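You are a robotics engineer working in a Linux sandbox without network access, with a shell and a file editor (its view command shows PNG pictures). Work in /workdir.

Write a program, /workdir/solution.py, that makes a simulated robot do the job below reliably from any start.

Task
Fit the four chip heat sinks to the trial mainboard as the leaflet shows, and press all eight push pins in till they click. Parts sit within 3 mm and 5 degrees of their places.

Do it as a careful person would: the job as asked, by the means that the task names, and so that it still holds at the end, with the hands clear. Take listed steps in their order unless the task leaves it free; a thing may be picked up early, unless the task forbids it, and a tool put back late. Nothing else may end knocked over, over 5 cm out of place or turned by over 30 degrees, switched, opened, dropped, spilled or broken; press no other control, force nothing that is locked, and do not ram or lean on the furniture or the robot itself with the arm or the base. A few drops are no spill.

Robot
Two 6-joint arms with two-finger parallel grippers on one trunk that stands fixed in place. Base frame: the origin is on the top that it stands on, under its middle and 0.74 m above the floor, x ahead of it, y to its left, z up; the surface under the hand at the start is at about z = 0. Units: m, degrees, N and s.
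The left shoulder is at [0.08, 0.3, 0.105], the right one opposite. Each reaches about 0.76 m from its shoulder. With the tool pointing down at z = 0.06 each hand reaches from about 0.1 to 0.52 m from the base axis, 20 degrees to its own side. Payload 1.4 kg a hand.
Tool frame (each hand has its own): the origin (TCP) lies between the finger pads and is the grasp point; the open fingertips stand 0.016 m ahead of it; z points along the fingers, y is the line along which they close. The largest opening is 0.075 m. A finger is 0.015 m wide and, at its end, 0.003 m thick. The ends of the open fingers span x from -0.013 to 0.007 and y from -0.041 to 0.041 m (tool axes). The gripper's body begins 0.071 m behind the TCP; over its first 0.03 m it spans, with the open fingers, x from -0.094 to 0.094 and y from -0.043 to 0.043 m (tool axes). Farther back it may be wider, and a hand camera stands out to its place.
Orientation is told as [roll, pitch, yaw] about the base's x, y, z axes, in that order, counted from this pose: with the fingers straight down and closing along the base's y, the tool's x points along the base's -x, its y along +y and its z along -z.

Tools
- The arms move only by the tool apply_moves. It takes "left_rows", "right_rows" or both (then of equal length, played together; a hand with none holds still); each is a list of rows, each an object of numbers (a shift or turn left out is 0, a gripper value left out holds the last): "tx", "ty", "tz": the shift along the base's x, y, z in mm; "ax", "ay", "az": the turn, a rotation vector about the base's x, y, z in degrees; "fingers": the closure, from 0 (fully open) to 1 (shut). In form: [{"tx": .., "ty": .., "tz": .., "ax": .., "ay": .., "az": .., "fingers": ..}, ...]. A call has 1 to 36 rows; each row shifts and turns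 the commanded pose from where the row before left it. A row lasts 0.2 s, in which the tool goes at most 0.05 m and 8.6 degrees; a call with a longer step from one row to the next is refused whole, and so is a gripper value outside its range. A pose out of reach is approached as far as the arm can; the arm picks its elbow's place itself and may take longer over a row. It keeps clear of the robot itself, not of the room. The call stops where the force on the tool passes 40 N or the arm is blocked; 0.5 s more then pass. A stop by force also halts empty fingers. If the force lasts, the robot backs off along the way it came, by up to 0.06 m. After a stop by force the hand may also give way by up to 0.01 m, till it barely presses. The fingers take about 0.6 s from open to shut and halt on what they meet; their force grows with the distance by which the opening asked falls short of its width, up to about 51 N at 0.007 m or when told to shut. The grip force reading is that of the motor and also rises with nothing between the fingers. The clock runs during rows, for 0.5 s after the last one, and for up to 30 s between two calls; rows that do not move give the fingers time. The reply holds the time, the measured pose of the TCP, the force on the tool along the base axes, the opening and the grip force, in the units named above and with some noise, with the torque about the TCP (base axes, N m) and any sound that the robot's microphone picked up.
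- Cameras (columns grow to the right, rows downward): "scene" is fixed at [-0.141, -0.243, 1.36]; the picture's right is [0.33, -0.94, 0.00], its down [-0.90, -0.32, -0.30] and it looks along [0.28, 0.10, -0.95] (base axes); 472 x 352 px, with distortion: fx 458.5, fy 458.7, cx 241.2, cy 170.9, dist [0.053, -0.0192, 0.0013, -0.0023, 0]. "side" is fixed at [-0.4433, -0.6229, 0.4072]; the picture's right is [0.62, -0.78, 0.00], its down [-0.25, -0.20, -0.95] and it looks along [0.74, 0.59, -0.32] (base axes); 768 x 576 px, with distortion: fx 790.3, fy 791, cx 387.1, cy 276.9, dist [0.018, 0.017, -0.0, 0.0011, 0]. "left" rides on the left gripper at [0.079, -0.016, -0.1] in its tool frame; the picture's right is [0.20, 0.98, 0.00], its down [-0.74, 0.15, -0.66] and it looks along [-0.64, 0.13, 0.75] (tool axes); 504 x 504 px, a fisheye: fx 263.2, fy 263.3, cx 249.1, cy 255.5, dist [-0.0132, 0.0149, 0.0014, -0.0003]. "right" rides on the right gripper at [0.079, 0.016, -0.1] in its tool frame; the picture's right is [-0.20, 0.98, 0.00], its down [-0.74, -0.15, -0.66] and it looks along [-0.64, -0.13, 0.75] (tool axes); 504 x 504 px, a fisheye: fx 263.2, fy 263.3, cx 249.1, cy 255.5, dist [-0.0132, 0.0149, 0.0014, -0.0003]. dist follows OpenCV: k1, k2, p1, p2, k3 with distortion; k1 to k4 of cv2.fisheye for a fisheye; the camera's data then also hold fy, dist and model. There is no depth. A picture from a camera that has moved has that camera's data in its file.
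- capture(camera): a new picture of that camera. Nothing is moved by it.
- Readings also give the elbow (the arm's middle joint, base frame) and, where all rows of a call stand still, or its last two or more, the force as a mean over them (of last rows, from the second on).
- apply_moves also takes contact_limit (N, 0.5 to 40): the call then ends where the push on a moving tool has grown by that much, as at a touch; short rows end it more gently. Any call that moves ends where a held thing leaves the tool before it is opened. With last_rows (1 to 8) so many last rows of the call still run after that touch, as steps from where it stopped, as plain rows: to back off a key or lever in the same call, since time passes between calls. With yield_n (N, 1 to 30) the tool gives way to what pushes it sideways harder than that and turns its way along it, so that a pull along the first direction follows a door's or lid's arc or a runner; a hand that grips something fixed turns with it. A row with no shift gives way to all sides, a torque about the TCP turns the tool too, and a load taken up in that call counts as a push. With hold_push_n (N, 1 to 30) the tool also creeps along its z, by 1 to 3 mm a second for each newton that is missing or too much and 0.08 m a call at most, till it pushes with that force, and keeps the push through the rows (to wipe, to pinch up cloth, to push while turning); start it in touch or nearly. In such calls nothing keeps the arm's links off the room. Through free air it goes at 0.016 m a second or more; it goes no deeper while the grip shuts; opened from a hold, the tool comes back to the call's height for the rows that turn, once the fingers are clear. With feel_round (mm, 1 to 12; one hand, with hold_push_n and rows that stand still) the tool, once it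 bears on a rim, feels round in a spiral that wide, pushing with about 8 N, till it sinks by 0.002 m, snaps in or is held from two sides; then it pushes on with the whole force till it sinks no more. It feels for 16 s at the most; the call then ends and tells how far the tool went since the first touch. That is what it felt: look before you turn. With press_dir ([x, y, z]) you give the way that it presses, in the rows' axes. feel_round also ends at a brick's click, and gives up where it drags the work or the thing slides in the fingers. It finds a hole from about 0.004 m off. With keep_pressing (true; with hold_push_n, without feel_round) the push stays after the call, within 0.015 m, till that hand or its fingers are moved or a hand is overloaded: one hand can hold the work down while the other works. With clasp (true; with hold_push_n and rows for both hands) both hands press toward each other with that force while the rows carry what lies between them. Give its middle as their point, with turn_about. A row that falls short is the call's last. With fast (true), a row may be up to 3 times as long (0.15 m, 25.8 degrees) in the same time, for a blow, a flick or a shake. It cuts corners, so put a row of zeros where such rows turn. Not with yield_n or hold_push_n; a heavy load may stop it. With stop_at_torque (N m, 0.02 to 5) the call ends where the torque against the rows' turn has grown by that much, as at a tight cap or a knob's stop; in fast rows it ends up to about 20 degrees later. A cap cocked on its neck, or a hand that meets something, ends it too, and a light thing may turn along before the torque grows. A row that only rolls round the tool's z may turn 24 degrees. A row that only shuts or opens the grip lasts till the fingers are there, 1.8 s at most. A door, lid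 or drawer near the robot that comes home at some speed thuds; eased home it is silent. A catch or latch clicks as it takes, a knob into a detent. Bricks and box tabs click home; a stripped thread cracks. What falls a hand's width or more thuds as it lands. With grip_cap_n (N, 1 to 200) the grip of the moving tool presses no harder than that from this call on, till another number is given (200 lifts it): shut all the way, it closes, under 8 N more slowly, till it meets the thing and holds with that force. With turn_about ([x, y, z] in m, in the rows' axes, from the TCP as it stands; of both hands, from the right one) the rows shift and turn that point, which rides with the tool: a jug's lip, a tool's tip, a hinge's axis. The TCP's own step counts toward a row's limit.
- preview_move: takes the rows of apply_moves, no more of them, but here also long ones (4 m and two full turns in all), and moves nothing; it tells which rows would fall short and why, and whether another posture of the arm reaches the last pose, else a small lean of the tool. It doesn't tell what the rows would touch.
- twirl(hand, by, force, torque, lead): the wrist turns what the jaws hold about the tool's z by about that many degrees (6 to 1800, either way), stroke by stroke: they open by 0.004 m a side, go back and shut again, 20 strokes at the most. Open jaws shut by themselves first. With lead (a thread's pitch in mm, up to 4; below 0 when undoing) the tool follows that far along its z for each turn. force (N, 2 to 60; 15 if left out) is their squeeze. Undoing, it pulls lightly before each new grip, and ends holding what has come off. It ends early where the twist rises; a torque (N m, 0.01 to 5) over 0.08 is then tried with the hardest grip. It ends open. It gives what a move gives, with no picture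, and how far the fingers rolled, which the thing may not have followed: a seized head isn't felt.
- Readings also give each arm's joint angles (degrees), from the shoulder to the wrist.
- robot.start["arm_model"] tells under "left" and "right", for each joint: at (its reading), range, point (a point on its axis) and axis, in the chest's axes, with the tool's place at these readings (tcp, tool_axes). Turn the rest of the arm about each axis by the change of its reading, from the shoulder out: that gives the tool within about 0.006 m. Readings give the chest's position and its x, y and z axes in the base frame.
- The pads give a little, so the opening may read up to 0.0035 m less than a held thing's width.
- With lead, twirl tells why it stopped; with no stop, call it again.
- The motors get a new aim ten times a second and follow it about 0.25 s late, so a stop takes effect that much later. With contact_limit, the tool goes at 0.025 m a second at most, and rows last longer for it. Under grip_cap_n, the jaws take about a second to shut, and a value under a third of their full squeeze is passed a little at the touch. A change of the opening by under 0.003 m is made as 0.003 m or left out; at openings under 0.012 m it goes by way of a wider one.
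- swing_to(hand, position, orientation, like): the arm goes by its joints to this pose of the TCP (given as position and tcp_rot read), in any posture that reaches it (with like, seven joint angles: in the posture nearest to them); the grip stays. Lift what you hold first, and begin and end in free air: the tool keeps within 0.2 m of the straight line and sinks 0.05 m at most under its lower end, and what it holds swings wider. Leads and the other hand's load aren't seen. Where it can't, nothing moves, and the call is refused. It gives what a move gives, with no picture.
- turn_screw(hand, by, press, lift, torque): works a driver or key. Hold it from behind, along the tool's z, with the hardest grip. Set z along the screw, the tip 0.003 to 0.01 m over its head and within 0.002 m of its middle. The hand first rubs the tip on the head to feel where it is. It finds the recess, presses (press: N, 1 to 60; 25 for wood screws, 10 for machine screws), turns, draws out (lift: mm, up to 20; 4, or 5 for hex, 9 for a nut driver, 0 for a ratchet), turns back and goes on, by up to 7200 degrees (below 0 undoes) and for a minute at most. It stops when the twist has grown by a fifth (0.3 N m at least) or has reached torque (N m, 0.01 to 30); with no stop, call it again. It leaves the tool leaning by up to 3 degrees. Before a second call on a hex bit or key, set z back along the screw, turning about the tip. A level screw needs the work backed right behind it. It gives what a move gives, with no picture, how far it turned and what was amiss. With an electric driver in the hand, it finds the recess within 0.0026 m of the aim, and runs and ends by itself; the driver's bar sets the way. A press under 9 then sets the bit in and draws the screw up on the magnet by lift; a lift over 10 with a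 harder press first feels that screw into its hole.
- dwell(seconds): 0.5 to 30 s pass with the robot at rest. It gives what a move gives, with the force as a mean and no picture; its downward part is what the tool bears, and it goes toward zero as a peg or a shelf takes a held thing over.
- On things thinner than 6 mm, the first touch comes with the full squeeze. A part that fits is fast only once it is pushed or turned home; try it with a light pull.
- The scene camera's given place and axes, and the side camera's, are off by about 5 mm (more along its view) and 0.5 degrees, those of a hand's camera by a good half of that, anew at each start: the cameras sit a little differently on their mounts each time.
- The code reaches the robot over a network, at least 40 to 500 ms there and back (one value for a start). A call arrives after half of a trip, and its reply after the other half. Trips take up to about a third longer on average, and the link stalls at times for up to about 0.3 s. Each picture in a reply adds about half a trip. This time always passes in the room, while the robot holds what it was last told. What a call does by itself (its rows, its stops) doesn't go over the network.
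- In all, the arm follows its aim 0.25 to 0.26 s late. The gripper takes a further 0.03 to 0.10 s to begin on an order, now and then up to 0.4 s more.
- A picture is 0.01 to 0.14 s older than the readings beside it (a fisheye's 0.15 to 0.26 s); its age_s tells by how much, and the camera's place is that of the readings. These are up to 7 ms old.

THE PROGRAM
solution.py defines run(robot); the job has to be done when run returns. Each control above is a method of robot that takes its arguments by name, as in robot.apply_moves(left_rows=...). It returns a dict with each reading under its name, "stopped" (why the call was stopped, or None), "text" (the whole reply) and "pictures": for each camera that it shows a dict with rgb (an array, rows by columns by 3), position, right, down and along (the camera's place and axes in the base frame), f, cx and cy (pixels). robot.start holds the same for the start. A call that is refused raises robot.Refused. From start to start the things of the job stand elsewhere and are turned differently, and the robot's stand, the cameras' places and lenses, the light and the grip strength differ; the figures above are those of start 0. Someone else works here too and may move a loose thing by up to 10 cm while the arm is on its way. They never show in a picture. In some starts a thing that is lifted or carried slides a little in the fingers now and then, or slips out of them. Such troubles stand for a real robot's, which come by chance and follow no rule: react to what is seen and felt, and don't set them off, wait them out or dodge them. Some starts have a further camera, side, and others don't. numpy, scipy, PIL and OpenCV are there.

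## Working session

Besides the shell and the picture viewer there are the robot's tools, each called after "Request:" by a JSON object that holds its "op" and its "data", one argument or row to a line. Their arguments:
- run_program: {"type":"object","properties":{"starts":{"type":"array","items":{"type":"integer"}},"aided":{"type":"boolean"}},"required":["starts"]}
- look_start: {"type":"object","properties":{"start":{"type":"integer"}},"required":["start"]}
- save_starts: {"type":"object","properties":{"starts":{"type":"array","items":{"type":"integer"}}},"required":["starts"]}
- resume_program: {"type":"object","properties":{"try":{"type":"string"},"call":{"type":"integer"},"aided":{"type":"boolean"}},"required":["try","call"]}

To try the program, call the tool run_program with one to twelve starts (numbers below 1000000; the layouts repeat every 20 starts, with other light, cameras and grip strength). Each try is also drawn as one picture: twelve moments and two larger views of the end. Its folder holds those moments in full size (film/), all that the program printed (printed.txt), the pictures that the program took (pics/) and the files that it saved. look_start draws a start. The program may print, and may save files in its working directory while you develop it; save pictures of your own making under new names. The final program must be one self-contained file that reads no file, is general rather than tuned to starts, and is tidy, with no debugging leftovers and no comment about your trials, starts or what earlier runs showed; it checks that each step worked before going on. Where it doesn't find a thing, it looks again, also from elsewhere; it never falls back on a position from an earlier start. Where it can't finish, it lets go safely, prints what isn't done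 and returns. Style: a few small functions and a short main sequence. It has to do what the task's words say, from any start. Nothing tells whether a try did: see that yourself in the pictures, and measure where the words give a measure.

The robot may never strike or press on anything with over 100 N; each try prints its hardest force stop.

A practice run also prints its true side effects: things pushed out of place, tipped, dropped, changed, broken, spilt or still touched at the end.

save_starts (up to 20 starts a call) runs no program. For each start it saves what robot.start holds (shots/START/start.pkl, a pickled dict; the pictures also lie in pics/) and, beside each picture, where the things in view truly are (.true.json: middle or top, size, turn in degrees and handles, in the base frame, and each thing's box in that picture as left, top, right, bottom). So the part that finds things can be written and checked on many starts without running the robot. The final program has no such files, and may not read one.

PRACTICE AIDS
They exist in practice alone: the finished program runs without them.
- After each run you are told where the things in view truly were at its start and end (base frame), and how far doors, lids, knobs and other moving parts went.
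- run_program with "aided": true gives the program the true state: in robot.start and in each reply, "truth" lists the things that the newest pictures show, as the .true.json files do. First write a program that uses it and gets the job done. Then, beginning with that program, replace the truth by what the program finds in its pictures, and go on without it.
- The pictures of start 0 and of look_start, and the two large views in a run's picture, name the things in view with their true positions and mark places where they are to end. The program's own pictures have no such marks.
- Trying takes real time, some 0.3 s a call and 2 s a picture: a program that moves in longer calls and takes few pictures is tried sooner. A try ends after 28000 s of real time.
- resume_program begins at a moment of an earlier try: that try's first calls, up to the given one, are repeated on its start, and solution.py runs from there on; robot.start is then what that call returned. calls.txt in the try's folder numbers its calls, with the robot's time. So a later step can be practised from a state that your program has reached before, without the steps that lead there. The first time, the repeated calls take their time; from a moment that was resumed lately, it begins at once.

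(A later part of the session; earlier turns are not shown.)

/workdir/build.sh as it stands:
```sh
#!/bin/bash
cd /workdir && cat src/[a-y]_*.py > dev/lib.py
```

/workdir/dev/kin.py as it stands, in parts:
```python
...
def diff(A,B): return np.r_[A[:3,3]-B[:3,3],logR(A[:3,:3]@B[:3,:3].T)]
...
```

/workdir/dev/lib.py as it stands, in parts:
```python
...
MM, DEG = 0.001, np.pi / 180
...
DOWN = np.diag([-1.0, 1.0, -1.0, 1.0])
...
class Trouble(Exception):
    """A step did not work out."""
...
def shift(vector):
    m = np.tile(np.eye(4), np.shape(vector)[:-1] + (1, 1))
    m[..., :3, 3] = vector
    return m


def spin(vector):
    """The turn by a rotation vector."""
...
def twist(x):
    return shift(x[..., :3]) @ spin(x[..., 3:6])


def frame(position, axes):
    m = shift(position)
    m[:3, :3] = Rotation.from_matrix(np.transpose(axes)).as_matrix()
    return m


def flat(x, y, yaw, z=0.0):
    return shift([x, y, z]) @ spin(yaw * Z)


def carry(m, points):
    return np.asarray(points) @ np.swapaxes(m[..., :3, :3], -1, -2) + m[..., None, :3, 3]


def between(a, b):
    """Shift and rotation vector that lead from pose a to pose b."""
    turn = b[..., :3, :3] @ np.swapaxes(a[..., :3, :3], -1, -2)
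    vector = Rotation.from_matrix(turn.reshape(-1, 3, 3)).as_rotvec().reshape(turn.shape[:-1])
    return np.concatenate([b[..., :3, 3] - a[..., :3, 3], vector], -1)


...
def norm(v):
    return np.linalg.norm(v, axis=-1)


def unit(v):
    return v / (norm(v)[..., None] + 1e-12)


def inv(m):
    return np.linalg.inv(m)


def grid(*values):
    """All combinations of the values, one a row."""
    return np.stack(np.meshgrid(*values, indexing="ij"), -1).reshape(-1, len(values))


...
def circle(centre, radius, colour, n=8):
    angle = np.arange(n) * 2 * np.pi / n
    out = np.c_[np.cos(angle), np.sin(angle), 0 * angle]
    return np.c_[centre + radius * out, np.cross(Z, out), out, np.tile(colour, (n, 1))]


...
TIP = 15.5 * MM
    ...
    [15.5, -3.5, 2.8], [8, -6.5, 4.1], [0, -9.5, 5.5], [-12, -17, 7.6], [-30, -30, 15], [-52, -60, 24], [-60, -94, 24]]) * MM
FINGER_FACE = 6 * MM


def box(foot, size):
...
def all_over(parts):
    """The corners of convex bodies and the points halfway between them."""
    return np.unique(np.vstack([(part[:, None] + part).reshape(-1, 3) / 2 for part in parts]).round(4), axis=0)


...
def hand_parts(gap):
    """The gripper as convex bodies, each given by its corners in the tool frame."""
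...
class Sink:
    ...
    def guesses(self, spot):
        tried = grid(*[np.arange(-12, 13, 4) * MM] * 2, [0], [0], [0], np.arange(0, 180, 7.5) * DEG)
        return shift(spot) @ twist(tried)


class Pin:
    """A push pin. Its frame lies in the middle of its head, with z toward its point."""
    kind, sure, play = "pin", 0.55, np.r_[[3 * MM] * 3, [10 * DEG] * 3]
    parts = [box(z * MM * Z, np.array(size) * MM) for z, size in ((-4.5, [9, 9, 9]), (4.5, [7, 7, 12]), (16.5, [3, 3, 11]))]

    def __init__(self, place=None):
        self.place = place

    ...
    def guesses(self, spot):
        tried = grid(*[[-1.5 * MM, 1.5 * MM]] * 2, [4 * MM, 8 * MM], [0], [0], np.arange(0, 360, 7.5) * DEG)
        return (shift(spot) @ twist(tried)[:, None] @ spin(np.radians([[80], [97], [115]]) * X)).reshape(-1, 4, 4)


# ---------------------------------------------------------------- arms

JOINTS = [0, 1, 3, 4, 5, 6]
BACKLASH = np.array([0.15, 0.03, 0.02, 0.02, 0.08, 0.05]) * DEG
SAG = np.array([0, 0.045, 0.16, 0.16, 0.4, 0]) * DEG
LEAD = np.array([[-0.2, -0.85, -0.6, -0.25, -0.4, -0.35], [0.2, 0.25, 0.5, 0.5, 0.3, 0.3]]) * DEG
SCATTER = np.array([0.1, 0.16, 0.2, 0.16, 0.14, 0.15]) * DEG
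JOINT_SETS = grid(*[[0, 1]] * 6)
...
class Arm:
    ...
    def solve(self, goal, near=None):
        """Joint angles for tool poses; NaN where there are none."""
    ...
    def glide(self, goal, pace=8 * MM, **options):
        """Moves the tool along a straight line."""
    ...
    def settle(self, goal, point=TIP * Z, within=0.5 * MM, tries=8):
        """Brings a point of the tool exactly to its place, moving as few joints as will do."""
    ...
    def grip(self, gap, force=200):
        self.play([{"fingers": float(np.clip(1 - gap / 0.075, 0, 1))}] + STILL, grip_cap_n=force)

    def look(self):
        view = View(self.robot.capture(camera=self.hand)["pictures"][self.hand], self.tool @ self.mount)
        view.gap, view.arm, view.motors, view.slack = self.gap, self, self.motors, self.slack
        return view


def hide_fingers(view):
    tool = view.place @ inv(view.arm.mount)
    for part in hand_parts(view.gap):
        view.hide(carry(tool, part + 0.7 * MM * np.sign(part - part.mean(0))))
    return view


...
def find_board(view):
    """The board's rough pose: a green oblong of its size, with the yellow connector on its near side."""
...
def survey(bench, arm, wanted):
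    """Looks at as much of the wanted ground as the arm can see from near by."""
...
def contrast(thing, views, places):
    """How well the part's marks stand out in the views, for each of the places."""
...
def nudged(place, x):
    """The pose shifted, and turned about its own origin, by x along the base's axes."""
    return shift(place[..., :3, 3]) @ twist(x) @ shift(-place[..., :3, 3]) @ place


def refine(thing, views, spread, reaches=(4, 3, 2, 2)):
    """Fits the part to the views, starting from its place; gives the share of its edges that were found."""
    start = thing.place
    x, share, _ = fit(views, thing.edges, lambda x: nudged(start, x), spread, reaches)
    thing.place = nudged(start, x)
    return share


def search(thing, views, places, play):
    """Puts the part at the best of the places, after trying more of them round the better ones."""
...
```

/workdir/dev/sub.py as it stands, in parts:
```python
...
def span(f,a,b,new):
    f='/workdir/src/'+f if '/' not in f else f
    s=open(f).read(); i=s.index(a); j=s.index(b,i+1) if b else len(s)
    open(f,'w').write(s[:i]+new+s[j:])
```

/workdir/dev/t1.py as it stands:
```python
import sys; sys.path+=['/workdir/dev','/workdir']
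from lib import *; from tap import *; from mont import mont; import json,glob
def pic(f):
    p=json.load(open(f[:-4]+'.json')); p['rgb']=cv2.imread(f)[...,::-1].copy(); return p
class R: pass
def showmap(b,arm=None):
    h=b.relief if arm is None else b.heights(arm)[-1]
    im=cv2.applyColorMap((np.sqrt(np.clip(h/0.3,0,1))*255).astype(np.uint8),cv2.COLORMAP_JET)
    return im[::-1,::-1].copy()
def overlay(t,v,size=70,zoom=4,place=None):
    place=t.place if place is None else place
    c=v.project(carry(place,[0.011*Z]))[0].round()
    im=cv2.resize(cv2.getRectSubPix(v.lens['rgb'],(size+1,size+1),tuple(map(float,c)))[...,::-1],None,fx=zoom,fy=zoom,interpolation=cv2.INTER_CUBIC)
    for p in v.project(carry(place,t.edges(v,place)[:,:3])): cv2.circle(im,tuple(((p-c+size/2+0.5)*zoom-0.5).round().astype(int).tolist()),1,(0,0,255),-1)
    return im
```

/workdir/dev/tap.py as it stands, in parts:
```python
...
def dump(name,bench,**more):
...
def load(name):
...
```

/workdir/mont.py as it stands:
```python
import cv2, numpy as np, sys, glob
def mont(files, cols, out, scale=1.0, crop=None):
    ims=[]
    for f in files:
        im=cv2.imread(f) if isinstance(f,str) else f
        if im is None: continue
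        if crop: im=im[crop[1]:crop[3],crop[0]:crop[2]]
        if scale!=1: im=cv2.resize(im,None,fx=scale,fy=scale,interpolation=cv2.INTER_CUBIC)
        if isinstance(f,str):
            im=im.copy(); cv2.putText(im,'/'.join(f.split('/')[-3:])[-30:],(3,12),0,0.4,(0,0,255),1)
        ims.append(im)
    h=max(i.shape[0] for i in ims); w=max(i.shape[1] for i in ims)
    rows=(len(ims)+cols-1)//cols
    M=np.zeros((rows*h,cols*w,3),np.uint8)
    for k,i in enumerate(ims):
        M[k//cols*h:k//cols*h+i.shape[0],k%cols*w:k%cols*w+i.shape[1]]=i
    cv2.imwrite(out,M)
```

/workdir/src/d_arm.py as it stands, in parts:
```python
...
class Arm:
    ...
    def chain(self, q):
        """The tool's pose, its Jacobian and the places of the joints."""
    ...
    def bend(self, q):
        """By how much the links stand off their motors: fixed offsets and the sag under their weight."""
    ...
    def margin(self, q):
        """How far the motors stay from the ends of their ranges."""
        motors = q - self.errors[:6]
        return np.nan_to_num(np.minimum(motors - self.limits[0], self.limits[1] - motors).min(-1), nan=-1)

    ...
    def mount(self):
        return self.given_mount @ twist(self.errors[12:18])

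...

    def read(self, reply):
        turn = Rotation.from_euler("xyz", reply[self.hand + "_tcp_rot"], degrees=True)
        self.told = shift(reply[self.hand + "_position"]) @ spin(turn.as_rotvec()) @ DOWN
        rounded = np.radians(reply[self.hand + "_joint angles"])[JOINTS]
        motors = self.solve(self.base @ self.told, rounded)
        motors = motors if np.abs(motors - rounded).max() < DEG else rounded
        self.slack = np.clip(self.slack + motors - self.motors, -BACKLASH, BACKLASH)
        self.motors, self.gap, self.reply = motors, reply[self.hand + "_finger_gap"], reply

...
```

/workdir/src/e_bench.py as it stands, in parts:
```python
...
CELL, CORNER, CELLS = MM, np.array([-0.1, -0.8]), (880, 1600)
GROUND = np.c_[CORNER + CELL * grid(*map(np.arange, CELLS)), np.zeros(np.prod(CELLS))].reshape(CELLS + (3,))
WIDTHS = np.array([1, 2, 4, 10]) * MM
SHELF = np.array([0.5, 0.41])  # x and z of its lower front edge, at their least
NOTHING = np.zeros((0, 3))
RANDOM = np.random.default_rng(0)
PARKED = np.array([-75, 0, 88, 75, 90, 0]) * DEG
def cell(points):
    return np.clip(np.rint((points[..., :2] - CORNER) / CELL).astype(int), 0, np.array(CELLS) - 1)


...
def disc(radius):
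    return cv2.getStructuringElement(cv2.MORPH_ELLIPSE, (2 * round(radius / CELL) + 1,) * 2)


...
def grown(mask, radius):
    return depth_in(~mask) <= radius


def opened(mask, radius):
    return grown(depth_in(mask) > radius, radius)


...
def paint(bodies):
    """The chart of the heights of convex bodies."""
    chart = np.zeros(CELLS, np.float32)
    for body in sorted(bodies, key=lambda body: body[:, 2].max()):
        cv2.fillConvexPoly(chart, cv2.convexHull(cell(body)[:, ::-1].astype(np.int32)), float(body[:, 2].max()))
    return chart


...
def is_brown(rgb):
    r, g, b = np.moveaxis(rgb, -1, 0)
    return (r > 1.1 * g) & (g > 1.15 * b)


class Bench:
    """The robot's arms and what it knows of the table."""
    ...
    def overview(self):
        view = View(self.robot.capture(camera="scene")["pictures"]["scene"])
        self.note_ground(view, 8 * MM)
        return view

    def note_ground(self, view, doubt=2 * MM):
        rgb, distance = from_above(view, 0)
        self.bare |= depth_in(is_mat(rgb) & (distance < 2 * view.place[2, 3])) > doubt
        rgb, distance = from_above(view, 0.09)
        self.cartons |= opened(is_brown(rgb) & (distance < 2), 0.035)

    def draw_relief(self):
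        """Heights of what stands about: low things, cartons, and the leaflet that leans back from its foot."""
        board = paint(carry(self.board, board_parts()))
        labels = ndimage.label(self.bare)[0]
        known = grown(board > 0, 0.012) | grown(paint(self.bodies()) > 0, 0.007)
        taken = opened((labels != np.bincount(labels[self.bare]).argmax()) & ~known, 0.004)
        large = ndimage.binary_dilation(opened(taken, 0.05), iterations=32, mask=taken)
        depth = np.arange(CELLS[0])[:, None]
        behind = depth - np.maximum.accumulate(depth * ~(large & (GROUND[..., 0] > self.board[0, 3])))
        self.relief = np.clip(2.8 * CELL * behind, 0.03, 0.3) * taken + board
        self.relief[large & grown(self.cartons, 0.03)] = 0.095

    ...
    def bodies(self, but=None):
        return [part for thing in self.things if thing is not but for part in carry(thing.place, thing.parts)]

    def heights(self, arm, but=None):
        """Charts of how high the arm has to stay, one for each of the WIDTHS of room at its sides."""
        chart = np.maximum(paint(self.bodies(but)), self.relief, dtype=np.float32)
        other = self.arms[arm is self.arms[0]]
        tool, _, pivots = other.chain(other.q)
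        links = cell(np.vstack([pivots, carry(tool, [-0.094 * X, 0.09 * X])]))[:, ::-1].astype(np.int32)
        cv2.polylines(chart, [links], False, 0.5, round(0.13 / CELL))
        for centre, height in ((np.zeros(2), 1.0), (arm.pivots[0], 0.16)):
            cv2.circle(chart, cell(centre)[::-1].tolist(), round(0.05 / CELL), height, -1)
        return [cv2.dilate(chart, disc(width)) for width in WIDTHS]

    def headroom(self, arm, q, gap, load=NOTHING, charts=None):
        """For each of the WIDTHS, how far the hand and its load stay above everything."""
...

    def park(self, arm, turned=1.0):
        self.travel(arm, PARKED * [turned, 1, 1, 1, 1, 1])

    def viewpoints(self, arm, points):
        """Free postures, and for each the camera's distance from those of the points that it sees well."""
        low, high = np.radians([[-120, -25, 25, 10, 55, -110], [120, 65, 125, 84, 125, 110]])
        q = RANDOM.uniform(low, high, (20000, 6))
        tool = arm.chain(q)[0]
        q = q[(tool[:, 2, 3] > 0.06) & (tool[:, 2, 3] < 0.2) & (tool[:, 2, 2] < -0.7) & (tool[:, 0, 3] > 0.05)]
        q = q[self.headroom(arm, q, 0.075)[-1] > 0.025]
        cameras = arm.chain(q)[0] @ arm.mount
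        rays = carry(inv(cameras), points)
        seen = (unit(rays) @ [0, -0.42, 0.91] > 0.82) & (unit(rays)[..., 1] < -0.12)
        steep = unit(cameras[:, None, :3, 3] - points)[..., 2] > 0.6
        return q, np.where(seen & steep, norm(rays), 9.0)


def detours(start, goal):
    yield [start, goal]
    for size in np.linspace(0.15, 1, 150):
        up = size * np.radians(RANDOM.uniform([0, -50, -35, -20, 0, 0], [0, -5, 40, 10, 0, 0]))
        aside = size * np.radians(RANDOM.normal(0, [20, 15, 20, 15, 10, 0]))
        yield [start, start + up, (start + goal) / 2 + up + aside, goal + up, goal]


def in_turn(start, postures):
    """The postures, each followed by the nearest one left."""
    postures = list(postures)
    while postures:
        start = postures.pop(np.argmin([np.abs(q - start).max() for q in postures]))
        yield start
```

```bash
cd /workdir && python - <<'E'
import sys; sys.path.append('dev'); from sub import *
span('e_bench.py',"    def heights(","    def park(",'''    def heights(self, arm, but=None, widths=WIDTHS):
        """Charts of how high the arm has to stay, one for each width of room at its sides."""
        chart = np.maximum(paint(self.bodies(but)), self.relief, dtype=np.float32)
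        other = self.other(arm)
        tool, _, pivots = other.chain(other.q)
        links = cell(np.vstack([pivots, carry(tool, [-0.094 * X, 0.09 * X])]))[:, ::-1].astype(np.int32)
        cv2.polylines(chart, [links], False, 0.5, round(0.13 / CELL))
        for centre, height in ((np.zeros(2), 1.0), (arm.pivots[0], 0.16)):
            cv2.circle(chart, cell(centre)[::-1].tolist(), round(0.05 / CELL), height, -1)
        return {width: cv2.dilate(chart, disc(width)) for width in widths}

    def other(self, arm):
        return self.arms[arm is self.arms[0]]

    def travel(self, arm, goal, load=NOTHING, but=None):
        """Goes through free air to the joint angles, bending the way till it has room enough."""
        charts = self.heights(arm, but, WIDTHS[-1:])
        body = np.vstack([arm.body(arm.gap), load])
        enough = min(0.025, headroom(arm, np.array([arm.q, goal]), body, charts).min()) - 2 * MM
        ways = np.linspace(arm.q, goal, 5)[None]
        for _ in range(150):
            routes = np.concatenate([np.linspace(ways[:, k], ways[:, k + 1], 12, axis=1) for k in range(4)], 1)
            rooms = headroom(arm, routes, body, charts)[0]
            best = (np.maximum(0, enough + 5 * MM - rooms).mean(1) + MM * norm(np.diff(ways, axis=1)).sum(1)).argmin()
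            stops, room = ways[best], rooms[best].min()
            if room >= enough:
                break
            ways = np.vstack([stops[None], stops + bends(8)])
        if room < min(enough, 0):
            raise Trouble(f"the {arm.hand} arm finds no free way")
        route = np.vstack([np.linspace(a, b, int(norm(b - a) / (7 * DEG)) + 2)[1:] for a, b in zip(stops, stops[1:])])
        if not arm.follow(np.vstack([route[:-1], 0.3 * route[-2] + 0.7 * goal, goal])):
            raise Trouble(f"the {arm.hand} arm was stopped on its way")

''')
sub('e_bench.py',("q = q[self.headroom(arm, q, 0.075)[-1] > 0.025]","q = q[headroom(arm, q, arm.body(0.075), self.heights(arm, None, WIDTHS[-1:]))[0] > 0.025]"))
span('e_bench.py',"def detours","def in_turn",'''def headroom(arm, q, body, charts):
    """For each of the charts, how far the points of the body, carried by the tool, stay above everything."""
    tool, _, pivots = arm.chain(np.nan_to_num(q))
    points = np.concatenate([carry(tool, body), pivots[..., 4:5, :] + grid(*[[-0.03, 0.03]] * 3)], -2)
    cells, spare = tuple(np.moveaxis(cell(points), -1, 0)), np.r_[np.maximum(0, 0.3 * (TIP - body[:, 2])), np.ones(8)]
    rooms = [(points[..., 2] - chart[cells] - np.minimum(spare, width)).min(-1) for width, chart in charts.items()]
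    hand, upper_arm = points[..., :-8, :][..., body[:, 2] < -0.055, :] - pivots[..., 1:2, :], pivots[..., 2:3, :] - pivots[..., 1:2, :]
    along = np.clip((hand * upper_arm).sum(-1) / norm(upper_arm) ** 2, 0, 1)
    limits = np.min([norm(hand - along[..., None] * upper_arm).min(-1) - 0.055,
                     (SHELF - pivots[..., 3:5, ::2]).max(-1).min(-1) - 0.05, arm.margin(q) - DEG], 0)
    return np.where(limits > 0, rooms, np.minimum(rooms, 0) + limits - 0.03)


def bends(count):
    """Random changes to the three inner stops of a way."""
    where = RANDOM.uniform(-0.5, 1, (count, 5, 1)).clip(0) * np.array([0, 1, 1, 1, 0])[:, None]
    return where * RANDOM.uniform(0.2, 1, (count, 1, 1)) * np.radians(RANDOM.normal([0, -8, 0, 0, 0, 0], [12, 20, 25, 20, 12, 15], (count, 1, 6)))


''')
sub('d_arm.py',("    def read(self, reply):",'''    def body(self, gap):
        """Points all over the gripper and its camera, in the tool frame."""
        return all_over(hand_parts(gap) + [self.mount[:3, 3] + grid(*[[-0.02, 0.02]] * 3)])

    def read(self, reply):'''))
E
./build.sh; cat > dev/t6.py <<'E'
import sys; sys.path+=['/workdir/dev','/workdir']
from t1 import *
def fake(a):
    def follow(path,**k): a.last=np.vstack([a.q,path]); a.motors=path[-1]-a.bend(path[-1]); a.slack=np.zeros(6); return True
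    a.follow=follow
bs=[]
for s in (3,):
    r=R(); r.start=pickle.load(open(f'shots/{s}/start.pkl','rb')); b=Bench(r)
    for f in sorted(glob.glob(f'runs/018_start{s}/pics/*_scene.png'))[-2:]:
        r.capture=lambda camera:{'pictures':{'scene':pic(f)}}; v=b.overview()
    b.board=find_board(v); b.draw_relief(); bs.append(b)
bs+=[load(f'runs/018_start{s}/survey.pkl')['bench'] for s in (0,7)]
for b in bs:
    for a in b.arms: fake(a); a.motors=PARKED.copy()
    for a in b.arms:
        q,_=b.viewpoints(a,np.zeros((1,3))); t0=time.time(); bad=0; L=[]
        for k in range(24):
            try: q0=a.q; b.travel(a,PARKED if k%3==2 else q[k]); L.append(norm(np.diff(a.last,axis=0)).sum()/norm(q0-a.q))
            except Trouble as e: bad+=1
        a.motors=PARKED.copy(); print(len(q),'bad',bad,'s',round((time.time()-t0)/24,2),np.percentile(L,[50,90,100]))
mont([cv2.resize(showmap(b,b.arms[0]),None,fx=.4,fy=.4) for b in bs],2,'tmp/a.png')
E
sed -i 's/b.heights(arm)\[-1\]/b.heights(arm)[WIDTHS[0]]/' dev/t1.py; python dev/t6.py
```

```text
1135 bad 0 s 0.11 [1.03 1.42 1.86]
1371 bad 0 s 0.08 [1.   1.16 1.56]
1301 bad 0 s 0.09 [1.   1.17 1.59]
1555 bad 0 s 0.05 [1.   1.   1.06]
1420 bad 1 s 0.31 [1.   1.34 2.16]
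1181 bad 0 s 0.08 [1.01 1.24 1.35]
```

View /workdir/tmp/a.png

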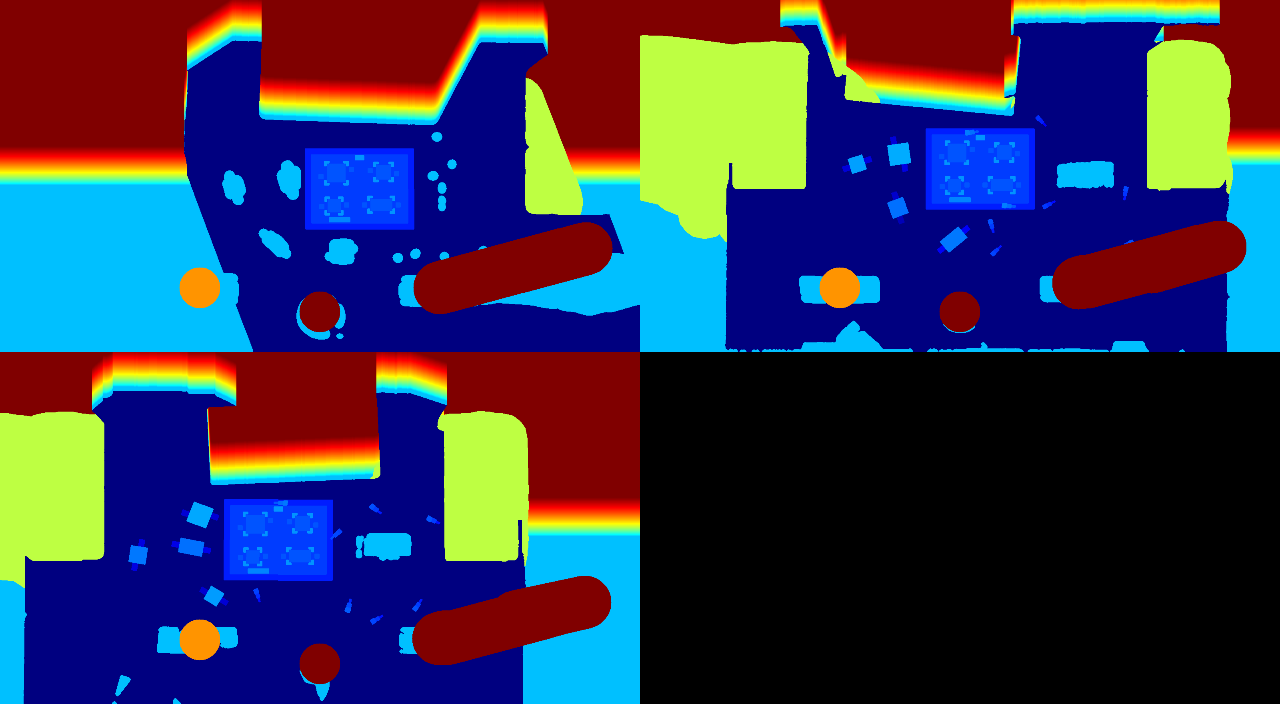

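```bash
cd /workdir && python - <<'E'
import sys; sys.path.append('dev'); from sub import *
sub('e_bench.py',("opened(is_brown(rgb) & (distance < 2), 0.035)","opened(is_brown(rgb) & (distance < 2), 0.05)"),
("self.relief[large & grown(self.cartons, 0.03)] = 0.095","self.relief[large & (grown(self.cartons, 0.035) | (GROUND[..., 0] < self.board[0, 3] + 0.04))] = 0.095"))
span('e_bench.py',"        enough = min(0.025","        route = np.vstack([np.linspace(a, b, int",'''        ends = np.array([arm.q, goal])
        end_rooms, end_places = headroom(arm, ends, body, charts)[0], arm.chain(ends)[0][:, :3, 3]
        for attempt in range(300):
            if attempt % 60 == 0:
                ways = np.linspace(arm.q, goal, 5) + bends(8) * np.linspace(0, attempt / 60, 8)[:, None, None]
            routes = np.concatenate([np.linspace(ways[:, k], ways[:, k + 1], 12, axis=1) for k in range(4)], 1)
            gone = norm(arm.chain(routes)[0][..., None, :3, 3] - end_places)
            lack = np.minimum(0.025, (end_rooms + 0.15 * gone).min(-1)) - headroom(arm, routes, body, charts)[0]
            best = (np.maximum(0, lack).mean(1) + MM * norm(np.diff(ways, axis=1)).sum(1)).argmin()
            stops = ways[best]
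            if lack[best].max() < (4 + 3 * (attempt // 60)) * MM:
                break
            ways = np.vstack([stops[None], stops + bends(8)])
        else:
            raise Trouble(f"the {arm.hand} arm finds no free way")
''')
E
./build.sh; python dev/t6.py; cat > tmp/s.py <<'E'
import sys; sys.path+=['/workdir/dev','/workdir']
from t1 import *
r=R(); r.start=pickle.load(open('shots/0/start.pkl','rb')); b=Bench(r); m,h=b.arms[1],b.arms[0]
print(np.degrees(m.limits))
N=60000
q=RANDOM.uniform(np.radians([-10,0,20,-60,30,-110]),np.radians([100,90,130,85,150,110]),(N,6))
T,_,P=m.chain(q); p=T[:,:3,3]
ok=(abs(p[:,1])<0.08)&(p[:,0]>0.18)&(p[:,0]<0.36)&(p[:,2]>0.09)&(p[:,2]<0.25)&(m.margin(q)>8*DEG); q,T,P=q[ok],T[ok],P[ok]
res=[]
for s in (1,-1):
  for lean in (-20,0,20):
    for rl in (-30,0,30):
      rel=frame([0,0,0.03],[-Z,np.cross(s*Y,-Z),s*Y]); rel=shift([0,0,0.03])@spin(s*lean*DEG*X)@shift([0,0,-0.03])@rel@spin(rl*DEG*Z)@shift(-0.01*Z)
      H=T@rel; qh=h.solve(H); qb=h.solve(H@shift(-0.07*Z)); mg=np.minimum(np.minimum(h.margin(qh),h.margin(qb)),m.margin(q))
      for k in np.flatnonzero(mg>8*DEG):
        A=carry(T[k],m.body(0.01)); B=carry(H[k],h.body(0))
        res.append([mg[k]/DEG,s,lean,rl,min(A[:,2].min(),B[:,2].min())*1000,max(A[:,0].max(),B[:,0].max())*1000,*np.degrees(q[k]),*np.degrees(qh[k]),*T[k,:3,3]*1000,*T[k,:3,2]*100])
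res=np.array(res); res=res[(res[:,4]>75)&(res[:,5]<420)]; print(len(q),len(res))
for key in sorted({tuple(x) for x in res[:,1:4]}):
    x=res[(res[:,1:4]==key).all(1)]; print(len(x),x[x[:,0].argmax()].round().astype(int))
E
python tmp/s.py
```

```text
863 bad 0 s 0.15 [1.12 1.95 3.29]
1242 bad 0 s 0.11 [1.   1.34 2.37]
1368 bad 0 s 0.1 [1.   1.25 1.56]
1596 bad 0 s 0.1 [1.   1.06 1.25]
1439 bad 0 s 0.09 [1.   1.01 1.08]
1098 bad 0 s 0.12 [1.01 1.22 1.34]
[[-148.  -88.    2.  -88.    2. -118.]
 [ 173.  118.  175.   88.  178.  118.]]
421 74
2 [ 21  -1 -20   0 130 390  46   2 103  21  73  47   6 -11 128  34  32  93 311  76 206  32  76 -56]
8 [ 31  -1 -20  30  96 414  35   7 127 -25  40  30  28 -29 144  11  82  86 319  51 152   6  98 -21]
2 [ 20  -1   0   0  78 381  44   9  97  44  75  59  16   4 127  39  33  98 292  41 147  15  52 -84]
13 [ 23  -1   0  30 182 398  46   2 103  21  73  47  14 -14 117  45  56  71 311  76 206  32  76 -56]
4 [ 30  -1  20 -30 107 414  68   2 111  29 138  84  20   2 118  37  49  88 303  40 150  84   9 -53]
5 [ 18  -1  20   0 103 396  65   2 109  18 129  37  17 -14 151 -23  52 100 317  54 173  83  28 -48]
19 [ 27  -1  20  30 125 392  65   2 109  18 129  37  18 -16 146 -17  52  70 317  54 173  83  28 -48]
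1 [ 11   1   0 -30 104 275  92   1 122  18 131 -88  17 -27 143  46  43 104 193  75 152  64  49 -58]
2 [ 31   1   0   0  75 384  87   5 125  26 145 -79  27   5 124  28  36  66 239   5 133  83  19 -52]
2 [ 32   1   0  30  77 377  87   5 125  26 145 -79  28   6 119  30  37  39 239   5 133  83  19 -52]
1 [ 24   1  20 -30  79 402  78   2 125  38 142 -60  38  17 103  40  55  94 269 -60 122  81  -1 -59]
7 [ 33   1  20   0  77 358  87   5 125  26 145 -79  34  -9 132  21  59  80 239   5 133  83  19 -52]
8 [ 33   1  20  30  77 350  87   5 125  26 145 -79  35  -7 126  24  60  51 239   5 133  83  19 -52]
```

```bash
cd /workdir && cat > tmp/s.py <<'E'
import sys; sys.path+=['/workdir/dev','/workdir']
from t1 import *
from scipy.spatial import cKDTree
r=R(); r.start=pickle.load(open('shots/0/start.pkl','rb')); b=Bench(r); m,h=b.arms[1],b.arms[0]
def dense(arm,gap):
    ps=hand_parts(gap)+[arm.mount[:3,3]+grid(*[[-0.02,0.02]]*3)]
    return np.vstack([(p[:,None,None]*np.linspace(0,1,7)[:,None]+p[None,:,None]*np.linspace(1,0,7)[:,None]).reshape(-1,3) for p in ps])
A=cKDTree(dense(m,0.01)); B=dense(h,0)
def rel(phi,lean,rl,R=0.023): return shift(np.array([0.001,0,0.0115])+R*np.array([np.sin(phi),0,np.cos(phi)]))@spin(lean*DEG*X)@frame([0,0,0],[-Z,np.cross(-Y,-Z),-Y])@spin(rl*DEG*Z)@shift(-0.010*Z)
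for lean in (-15,0,15):
    for rl in (0,15,30): print(lean,rl,[round(A.query(carry(rel(p*DEG,lean,rl),B))[0].min()*1000) for p in (-125,-115,-100,-60,0,60,100,115,125)])
q=np.radians(grid(np.arange(35,65,5),np.arange(-15,20,5),np.arange(90,135,5),np.arange(10,50,5),np.arange(55,95,5),np.arange(30,75,10)))
T=m.chain(q)[0]; p=T[:,:3,3]; ok=(abs(p[:,1])<0.06)&(p[:,0]<0.33)&(p[:,2]>0.11)&(p[:,2]<0.2); q,T=q[ok],T[ok]; k=RANDOM.choice(len(q),5000); q,T=q[k],T[k]
for lean,rl in ((0,0),(0,15),(15,0),(15,15),(-15,15)):
    H=T@rel(0,lean,rl); qh=h.solve(H); qb=h.solve(H@shift(-0.07*Z)); mg=np.minimum(np.minimum(h.margin(qh),h.margin(qb)),m.margin(q))
    low=np.minimum(carry(T,m.body(.01))[...,2].min(1),carry(H,h.body(0))[...,2].min(1))
    sc=np.minimum(mg/DEG,25)-0.5*np.nan_to_num(abs(np.degrees(qh[:,4])-90))-0.2*abs(np.degrees(q[:,4])-90)-1000*(low<0.085)
    for k in np.argsort(-sc)[:2]: print(lean,rl,round(mg[k]/DEG),np.degrees(q[k]),np.degrees(qh[k]).round(),(T[k,:3,3]*1000).round(),round(low[k]*1000))
E
python tmp/s.py
```

```text
-15 0 [1, 1, 4, 8, 10, 9, 12, 10, 7]
-15 15 [0, 1, 4, 8, 9, 10, 10, 8, 6]
-15 30 [0, 1, 5, 8, 8, 10, 8, 6, 4]
0 0 [0, 2, 6, 10, 13, 10, 12, 10, 8]
0 15 [0, 2, 6, 9, 12, 11, 10, 8, 6]
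0 30 [0, 2, 6, 9, 11, 11, 8, 6, 4]
15 0 [0, 3, 8, 11, 12, 11, 12, 10, 8]
15 15 [1, 3, 7, 10, 11, 12, 10, 7, 5]
15 30 [0, 3, 7, 10, 11, 13, 8, 6, 4]
0 0 27 [ 50. -10. 120.  10.  90.  50.] [ 18. -12. 123.  34.  54.  91.] [304.  43. 193.] 149
0 0 26 [ 45. -10. 120.  10.  85.  50.] [ 20.  -6. 116.  37.  55.  92.] [320.  28. 195.] 154
0 15 27 [ 50. -15. 125.  10.  80.  50.] [ 26. -23. 128.  38.  65.  91.] [263.  38. 192.] 164
0 15 19 [ 60. -15. 125.  10.  90.  40.] [ 29. -46. 149.  23.  71.  99.] [232.  55. 183.] 140
15 0 27 [ 40. -15. 125.  10.  80.  50.] [ 21.   3. 115.  32.  41.  91.] [318.  -2. 192.] 130
15 0 28 [ 45. -10. 120.  10.  80.  50.] [ 15.  -6. 122.  34.  41.  90.] [307.  35. 197.] 135
15 15 24 [ 55. -15. 125.  10.  85.  40.] [ 19. -32. 150.   9.  48.  94.] [249.  45. 185.] 120
15 15 25 [ 45. -10. 120.  10.  70.  40.] [ 19. -25. 137.  21.  52.  93.] [283.  41. 198.] 143
-15 15 25 [ 50.  -5. 115.  10.  90.  30.] [ 26. -25. 139.  10.  77.  93.] [324.  49. 187.] 151
-15 15 28 [ 50. -10. 120.  10.  90.  40.] [ 29. -21. 129.  25.  77.  90.] [306.  37. 188.] 160
```

```bash
cd /workdir && python - <<'E'
import sys; sys.path.append('dev'); from sub import *
sub('c_shapes.py',('''        return shift(spot) @ twist(tried)

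''','''        return shift(spot) @ twist(tried)

    def grasps(self, place):
        """Tool poses in the part's own frame, with the width that each grips and how good a hold it gives."""
        yaw, tilt = grid(np.radians([0, 90, 180, 270]), np.radians([-30, -20, -10, 0, 10, 20, 30, 38])).T
        tips = shift(np.outer(6 * MM + 4 * MM * np.abs(tilt), Z)) @ spin(np.outer(yaw, Z)) @ spin(np.outer(tilt, Y))
        width = np.where(np.abs(np.cos(yaw)) > 0.5, self.body[1], self.body[0])
        return tips @ DOWN @ shift(-PINCH - 4 * MM * Z), width, -np.abs(tilt) - 0.3 * (np.abs(np.cos(yaw)) > 0.5)

'''),('''        return (shift(spot) @ twist(tried)[:, None] @ spin(np.radians([[80], [97], [115]]) * X)).reshape(-1, 4, 4)
''','''        return (shift(spot) @ twist(tried)[:, None] @ spin(np.radians([[80], [97], [115]]) * X)).reshape(-1, 4, 4)

    def grasps(self, place):
        """Tool poses in the part's own frame, with the width that each grips and how good a hold it gives."""
        angle, roll, depth = grid(np.radians([-120, -100, -85, -70, -55, 45, 55, 70, 85, 100, 115]),
                                  np.radians([-36, -24, -12, 0, 12, 24, 36]), [0, MM, 2 * MM]).T
        poses = spin(np.outer(roll, Z)) @ spin(np.outer(-angle, Y)) @ shift(np.outer(depth, -Z) - PINCH)
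        poses = spin(np.outer(np.pi * (angle < 0), Z)) @ poses
        return poses, 0 * angle + 10 * MM, -np.abs(roll) - 0.7 * np.abs(np.abs(angle) - 80 * DEG) - 0.5 * depth / MM
'''),("FINGER_FACE = 6 * MM\n","FINGER_FACE = 6 * MM\nPINCH = np.array([1, 0, 11.3]) * MM  # where the fingertips hold a pin's head\n"))
E
cat > src/h_handle.py <<'E'
# ---------------------------------------------------------------- handling

def levelled(thing):
    """The part's pose as it rests: a sink flat, a pin with its x upward, and both on the table if near it."""
    position, axis = thing.place[:3, 3], thing.place[:3, 2]
    if thing.kind != "pin":
        return flat(*position[:2], np.arctan2(thing.place[1, 0], thing.place[0, 0]), position[2])
    side = unit(np.cross(axis, Z))
    return frame(position, [np.cross(side, axis), side, axis])


def spot_again(thing, view, scale=1.0):
    """Fits a part near where it is thought to be; tells whether it is there."""
    play = thing.play * scale
    search(thing, [view], nudged(thing.place, RANDOM.normal(0, play * [1, 1, 0.2, 0.3, 0.3, 0.5], (1500, 6))), play * [1, 1, 0.2, 0.3, 0.3, 1])
    merit = refine(thing, [view], play * [1, 1, 0.6, 0.2, 0.2, 1]) * contrast(thing, [view], thing.place[None])[0]
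    return merit


E
./build.sh; cat > dev/exp.py <<'E'
import sys; sys.path+=['/workdir/dev','/workdir']
from lib import *; from tap import *
def resume(robot,f):
    robot=Tap(robot); d=load(f); b=d['bench']; b.robot=robot
    for a in b.arms: a.robot=robot
    return robot,b,d
def tr(robot,name,near):
    c=[x for x in robot.last if name in x['name']]
    if not c: return None
    x=min(c,key=lambda x:norm(np.array(x['centre'])-near)); return x['centre'],x['yaw'],x['tilt']
E
cat > solution.py <<'E'
import sys; sys.path.insert(0,'/workdir/dev')
from exp import *
def run(robot):
    robot,b,d=resume(robot,'/workdir/runs/018_start0/survey.pkl'); a,h=b.arms[1],b.arms[0]; V=[]
    t=min([t for t in b.things if t.kind=='pin'],key=lambda t:norm(t.place[:2,3]-[0.272,-0.221])); t.place=levelled(t)
    G,w,pref=t.grasps(t.place); P=t.place@G; q=a.solve(P); rooms=headroom(a,q,a.body(0.02),b.heights(a,t))
    ang=np.arctan2(inv(G)[:,0,2],inv(G)[:,2,2]); sc=pref+np.minimum(rooms[0],0)*1000-10*(ang<0); k=sc.argmax(); print(ang[k]/DEG,rooms[:,k]*1000,np.degrees(q[k]),t.place[:3,3]*1000)
    a.grip(0.02); b.travel(a,a.solve(shift(0.03*Z)@P[k]),but=t); v=hide_fingers(a.look()); V.append(v)
    p0=t.place; print('merit',spot_again(t,v),between(p0,t.place)[:3]*1000,t.place[2,3]*1000,np.arcsin(-t.place[2,2])/DEG); t.place=levelled(t)
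    goal=t.place@G[k]; a.glide(shift(0.006*Z)@goal); print(a.settle(shift(0.006*Z)@goal,within=0.7*MM)); a.glide(goal,pace=3*MM); print(between(goal,a.tool)[:3]*1000)
    v=hide_fingers(a.look()); V.append(v); p0=t.place; print('merit',spot_again(t,v,0.4),between(p0,t.place)[:3]*1000,(inv(a.tool)@t.place)[:3,3]*1000)
    a.grip(0,8); print('gap',a.gap,a.reply['right_grasp_force']); V.append(a.look()); a.glide(shift(0.04*Z)@goal); V.append(a.look()); print(a.gap,a.reply['right_grasp_force'],tr(robot,'pin',a.tool[:3,3]))
    b.things.remove(t)
    b.travel(a,np.radians([50,-10,120,10,90,50])); V.append(a.look()); print('station',robot.n,tr(robot,'pin',a.tool[:3,3]))
    dump('s1.pkl',b,V=V)
    peg=lambda phi,out=0: a.tool@shift(PINCH+0.023*np.array([np.sin(phi),0,np.cos(phi)])+a.side*-out*Y)@frame([0,0,0],[-Z,np.cross(a.side*Y,-Z),a.side*Y])@shift(-0.010*Z)
    h.grip(0); b.travel(h,h.solve(peg(120*DEG,0.09))); h.glide(peg(120*DEG,0.012)); V+=[a.look(),h.look()]; h.glide(peg(120*DEG),pace=4*MM); V.append(a.look())
    for p0,p1 in ((120,75),(75,30)):
        h.follow(h.solve(np.array([peg(p*DEG) for p in np.linspace(p0,p1,8)[1:]]),h.q)); V.append(a.look()); print(tr(robot,'pin',a.tool[:3,3]),a.gap)
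    V.append(h.look()); h.glide(peg(45*DEG,0.0)); h.glide(peg(45*DEG,0.09)); V.append(a.look()); a.grip(0); V.append(a.look()); print(a.gap,tr(robot,'pin',a.tool[:3,3]),a.tool[:3,2],robot.n)
    b.park(h); print(robot.n); dump('s2.pkl',b,V=V)
E
cat > dev/show.py <<'E'
import sys,glob; sys.path+=['/workdir']
from mont import mont
d=sys.argv[1]; fs=sorted(glob.glob(d+'/pics/*_left.png')+glob.glob(d+'/pics/*_right.png')); n=int(sys.argv[2]) if len(sys.argv)>2 else 12
crop=tuple(map(int,sys.argv[3].split(','))) if len(sys.argv)>3 else (160,110,340,270)
mont(fs[-n:],4 if n<=12 else 6,'/workdir/tmp/a.png',(340 if n<=12 else 230)/(crop[2]-crop[0]),crop)
E
```

```text
(no output)
```

Request:
{"op": "resume_program", "data": {
  "try": "018_start0",
  "call": 117,
  "aided": true
}}

```text
start 0: the program ran to its end; ended at 329 s after 33 calls; force stops 0; side effects: pp pin6 is still touched; picture: runs/019_start0/film.png
truly, at the start (base frame, m): chip heat sink middle [0.396, 0.153, 0.013], turned 8.0 degrees; chip heat sink middle [0.203, 0.183, 0.009], turned -162.0 degrees; chip heat sink middle [0.372, 0.257, 0.012], turned -73.0 degrees; chip heat sink middle [0.184, 0.016, 0.008], turned 129.0 degrees; push pin middle [0.3, -0.411, 0.004], turned 80.0 degrees; push pin middle [0.268, -0.121, 0.011], turned -170.0 degrees; push pin middle [0.173, -0.417, 0.004], turned 114.0 degrees; push pin middle [0.219, -0.079, 0.004], turned -164.0 degrees; push pin middle [0.452, -0.029, 0.011], turned -84.0 degrees; push pin middle [0.479, -0.202, 0.004], turned -40.0 degrees; push pin middle [0.272, -0.221, 0.004], turned -63.0 degrees; push pin middle [0.157, -0.091, 0.004], turned -47.0 degrees; carton middle [0.48, 0.475, 0.045], turned 0.0 degrees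; carton middle [0.48, -0.555, 0.045], turned 0.0 degrees; trial mainboard leaflet middle [0.607, 0.068, 0.133], turned -95.0 degrees; carton middle [0.48, 0.705, 0.045], turned 0.0 degrees
truly, at the end (base frame, m): chip heat sink middle [0.396, 0.153, 0.013], turned 8.0 degrees; chip heat sink middle [0.274, 0.149, 0.009], turned -161.0 degrees; chip heat sink middle [0.372, 0.257, 0.012], turned -73.0 degrees; chip heat sink middle [0.184, 0.016, 0.008], turned 129.0 degrees; push pin middle [0.3, -0.411, 0.004], turned 80.0 degrees; push pin middle [0.268, -0.121, 0.011], turned -170.0 degrees; push pin middle [0.173, -0.417, 0.004], turned 114.0 degrees; push pin middle [0.219, -0.079, 0.004], turned -164.0 degrees; push pin middle [0.452, -0.029, 0.011], turned -84.0 degrees; push pin middle [0.479, -0.202, 0.004], turned -40.0 degrees; push pin middle [0.318, 0.061, 0.178], turned -122.0 degrees; push pin middle [0.157, -0.091, 0.004], turned -47.0 degrees; trial mainboard leaflet middle [0.607, 0.068, 0.133], turned -95.0 degrees; carton middle [0.48, 0.475, 0.045], turned 0.0 degrees; carton middle [0.48, 0.705, 0.045], turned 0.0 degrees; fin pack middle [0.285, 0.925, 0.01], turned -90.0 degrees
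84.9999999999837 [0.52 0.52 0.52 0.52] [ 37.03  -7.56 136.89  51.26  90.94 -80.57] [ 263.23 -212.93    4.83]
merit 0.528603509909272 [ 0.37  2.35 -1.36] 3.4660711012227163 6.201450956890967
True
[-0.08  0.38  1.88]
merit 0.14131105329366506 [-0.04  0.22  0.33] [ 1.21  0.06 12.84]
gap 0.0087 29.5
0.0087 29.2 ([0.273, -0.221, 0.043], 17.0, 87)
station 15 ([0.313, 0.058, 0.174], -121.0, 55)
([0.314, 0.058, 0.174], -121.0, 55) 0.0085
([0.32, 0.058, 0.176], -123.0, 53) 0.0085
0.0085 ([0.318, 0.061, 0.178], -122.0, 54) [ 0.58  0.66 -0.49] 32
33
```

```bash
cd /workdir && python dev/show.py runs/019_start0 12 150,70,370,290; cut -c1-230 runs/019_start0/tap.txt | grep -v capture | head -24
```

```text
1 apply_moves {'right_rows': 2, 'grip_cap_n': 200} None [0.1449, -0.597, 0.1983] [0.0, 1.5, -1.5] 0.0204 0.1 []
2 apply_moves {'right_rows': 28} None [0.2588, -0.2012, 0.0479] [1.4, 0.1, 1.3] 0.0204 0.2 []
4 apply_moves {'right_rows': 6} None [0.2593, -0.2008, 0.0222] [-0.5, 0.3, 1.1] 0.0204 0.0 []
5 apply_moves {'right_rows': 3} None [0.2596, -0.2, 0.0214] [-0.8, -0.7, 0.6] 0.0204 0.1 []
6 apply_moves {'right_rows': 3} None [0.2606, -0.1997, 0.0239] [0.7, 0.6, -0.7] 0.0204 0.1 []
7 apply_moves {'right_rows': 3} None [0.2595, -0.2, 0.0213] [-1.9, -0.5, 0.2] 0.0204 0.0 []
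8 apply_moves {'right_rows': 4} None [0.2599, -0.2, 0.0176] [-0.8, 2.7, 5.6] 0.0203 0.1 []
10 apply_moves {'right_rows': 2, 'grip_cap_n': 8} None [0.2612, -0.1996, 0.0176] [-0.9, 1.7, 6.2] 0.0087 29.5 []
12 apply_moves {'right_rows': 7} None [0.2606, -0.1994, 0.0565] [-0.1, -0.1, -2.5] 0.0087 29.2 []
14 apply_moves {'right_rows': 27} None [0.3056, 0.0542, 0.2077] [-0.9, -2.5, -1.6] 0.0085 29.0 []
16 apply_moves {'left_rows': 2, 'grip_cap_n': 200} None [0.1368, 0.5772, 0.1985] [-0.4, -2.0, -0.2] 0.0 39.0 []
17 apply_moves {'left_rows': 25} None [0.2781, 0.1243, 0.2426] [0.2, 1.3, 1.5] 0.0 39.5 []
18 apply_moves {'left_rows': 12} None [0.2969, 0.0693, 0.1913] [0.5, 0.8, 1.7] 0.0 39.5 []
21 apply_moves {'left_rows': 5} None [0.2984, 0.0605, 0.1849] [-1.0, 1.7, 1.9] 0.0 39.7 []
23 apply_moves {'left_rows': 9} None [0.3016, 0.066, 0.1848] [-3.4, -2.1, -0.5] 0.0 39.2 []
25 apply_moves {'left_rows': 9} None [0.3096, 0.0697, 0.1865] [-5.3, -3.0, 0.4] 0.0 39.3 []
28 apply_moves {'left_rows': 5} None [0.3096, 0.0714, 0.1873] [0.2, -2.4, 3.2] 0.0 39.7 []
29 apply_moves {'left_rows': 13} None [0.2972, 0.1434, 0.2315] [0.0, -0.9, -1.8] 0.0 39.2 []
31 apply_moves {'right_rows': 2, 'grip_cap_n': 200} None [0.3101, 0.0567, 0.2122] [-0.5, -0.4, -1.9] 0.0085 29.3 []
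33 apply_moves {'left_rows': 23} None [0.1353, 0.5785, 0.196] [-0.5, -3.0, -1.9] 0.0 39.5 []
```

View /workdir/tmp/a.png

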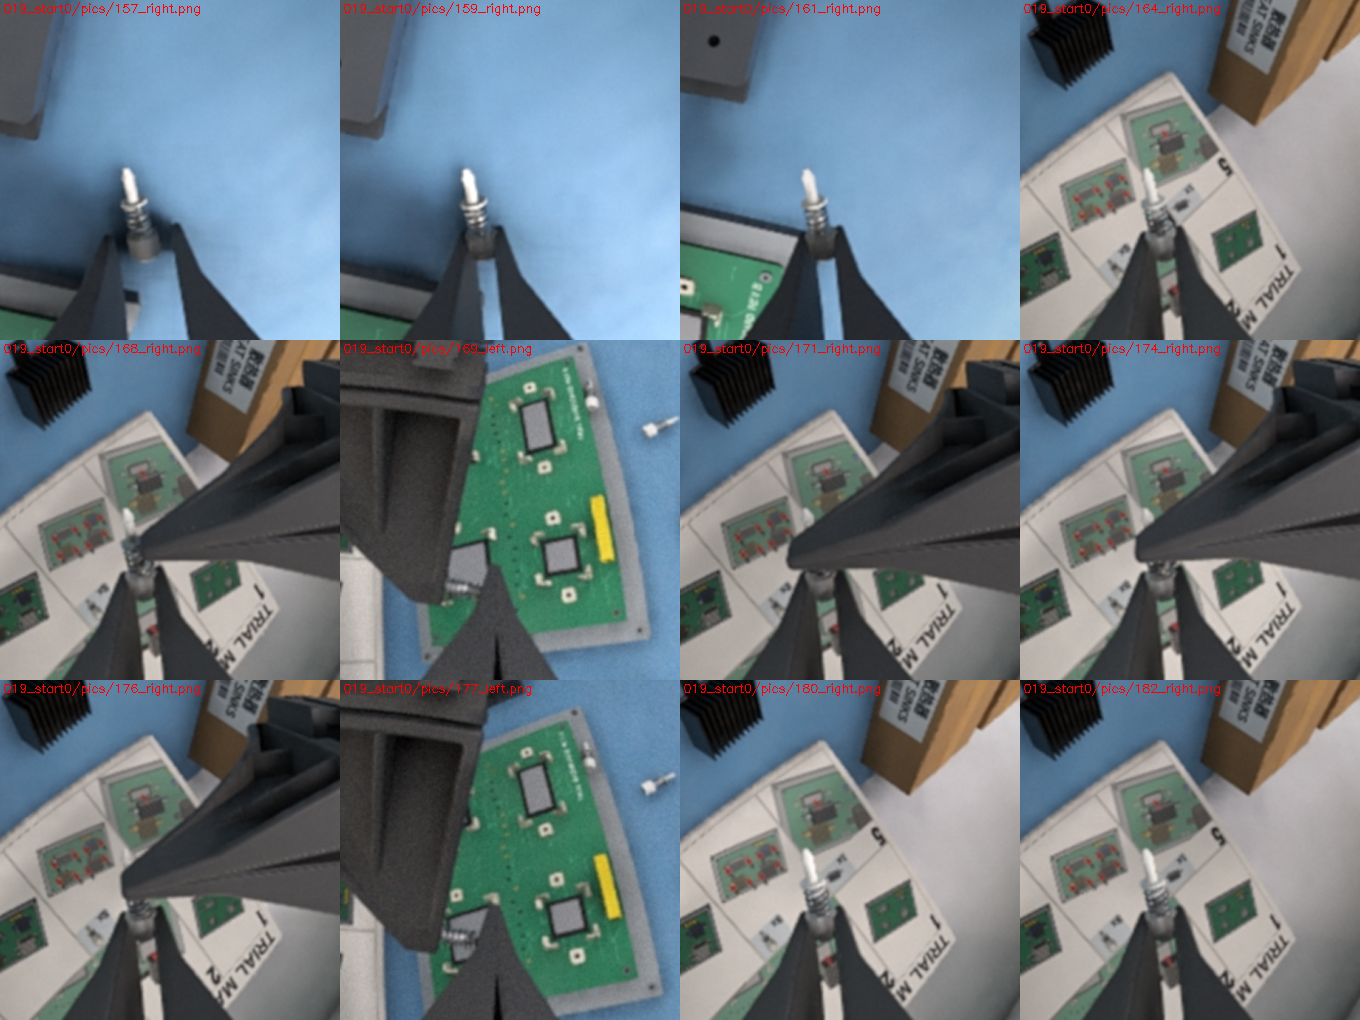

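```bash
cd /workdir && sed -n 125,128p runs/019_start0/calls.txt; cat > solution.py <<'E'
import sys; sys.path.insert(0,'/workdir/dev')
def run(robot):
    def go(gap,n=1,**k):
        r=robot.apply_moves(right_rows=[{'fingers':1-gap/75}]+[{'tx':0}]*n,**k); return f"{r['right_finger_gap']*1000:.1f}/{r['right_grasp_force']:.1f}"
    for cap in (3,5,8,15):
        print('cap',cap,go(0,8,grip_cap_n=cap),go(0,3),go(0,3,grip_cap_n=200),go(20,1,grip_cap_n=200))
    for gap in (9.5,9,8,7,5):
        print('gap',gap,go(gap,4),go(0,3),go(20))
    print('full then cap',go(0,3),go(0,3,grip_cap_n=8),go(0,3,grip_cap_n=4),go(0,3,grip_cap_n=200),go(20))
    r=robot.apply_moves(right_rows=[{'fingers':1}]*6,grip_cap_n=6); print(r['text'][-700:])
E
```

```text
125 286.1 s apply_moves
126 286.3 s capture
127 288.6 s apply_moves
128 288.8 s capture
```

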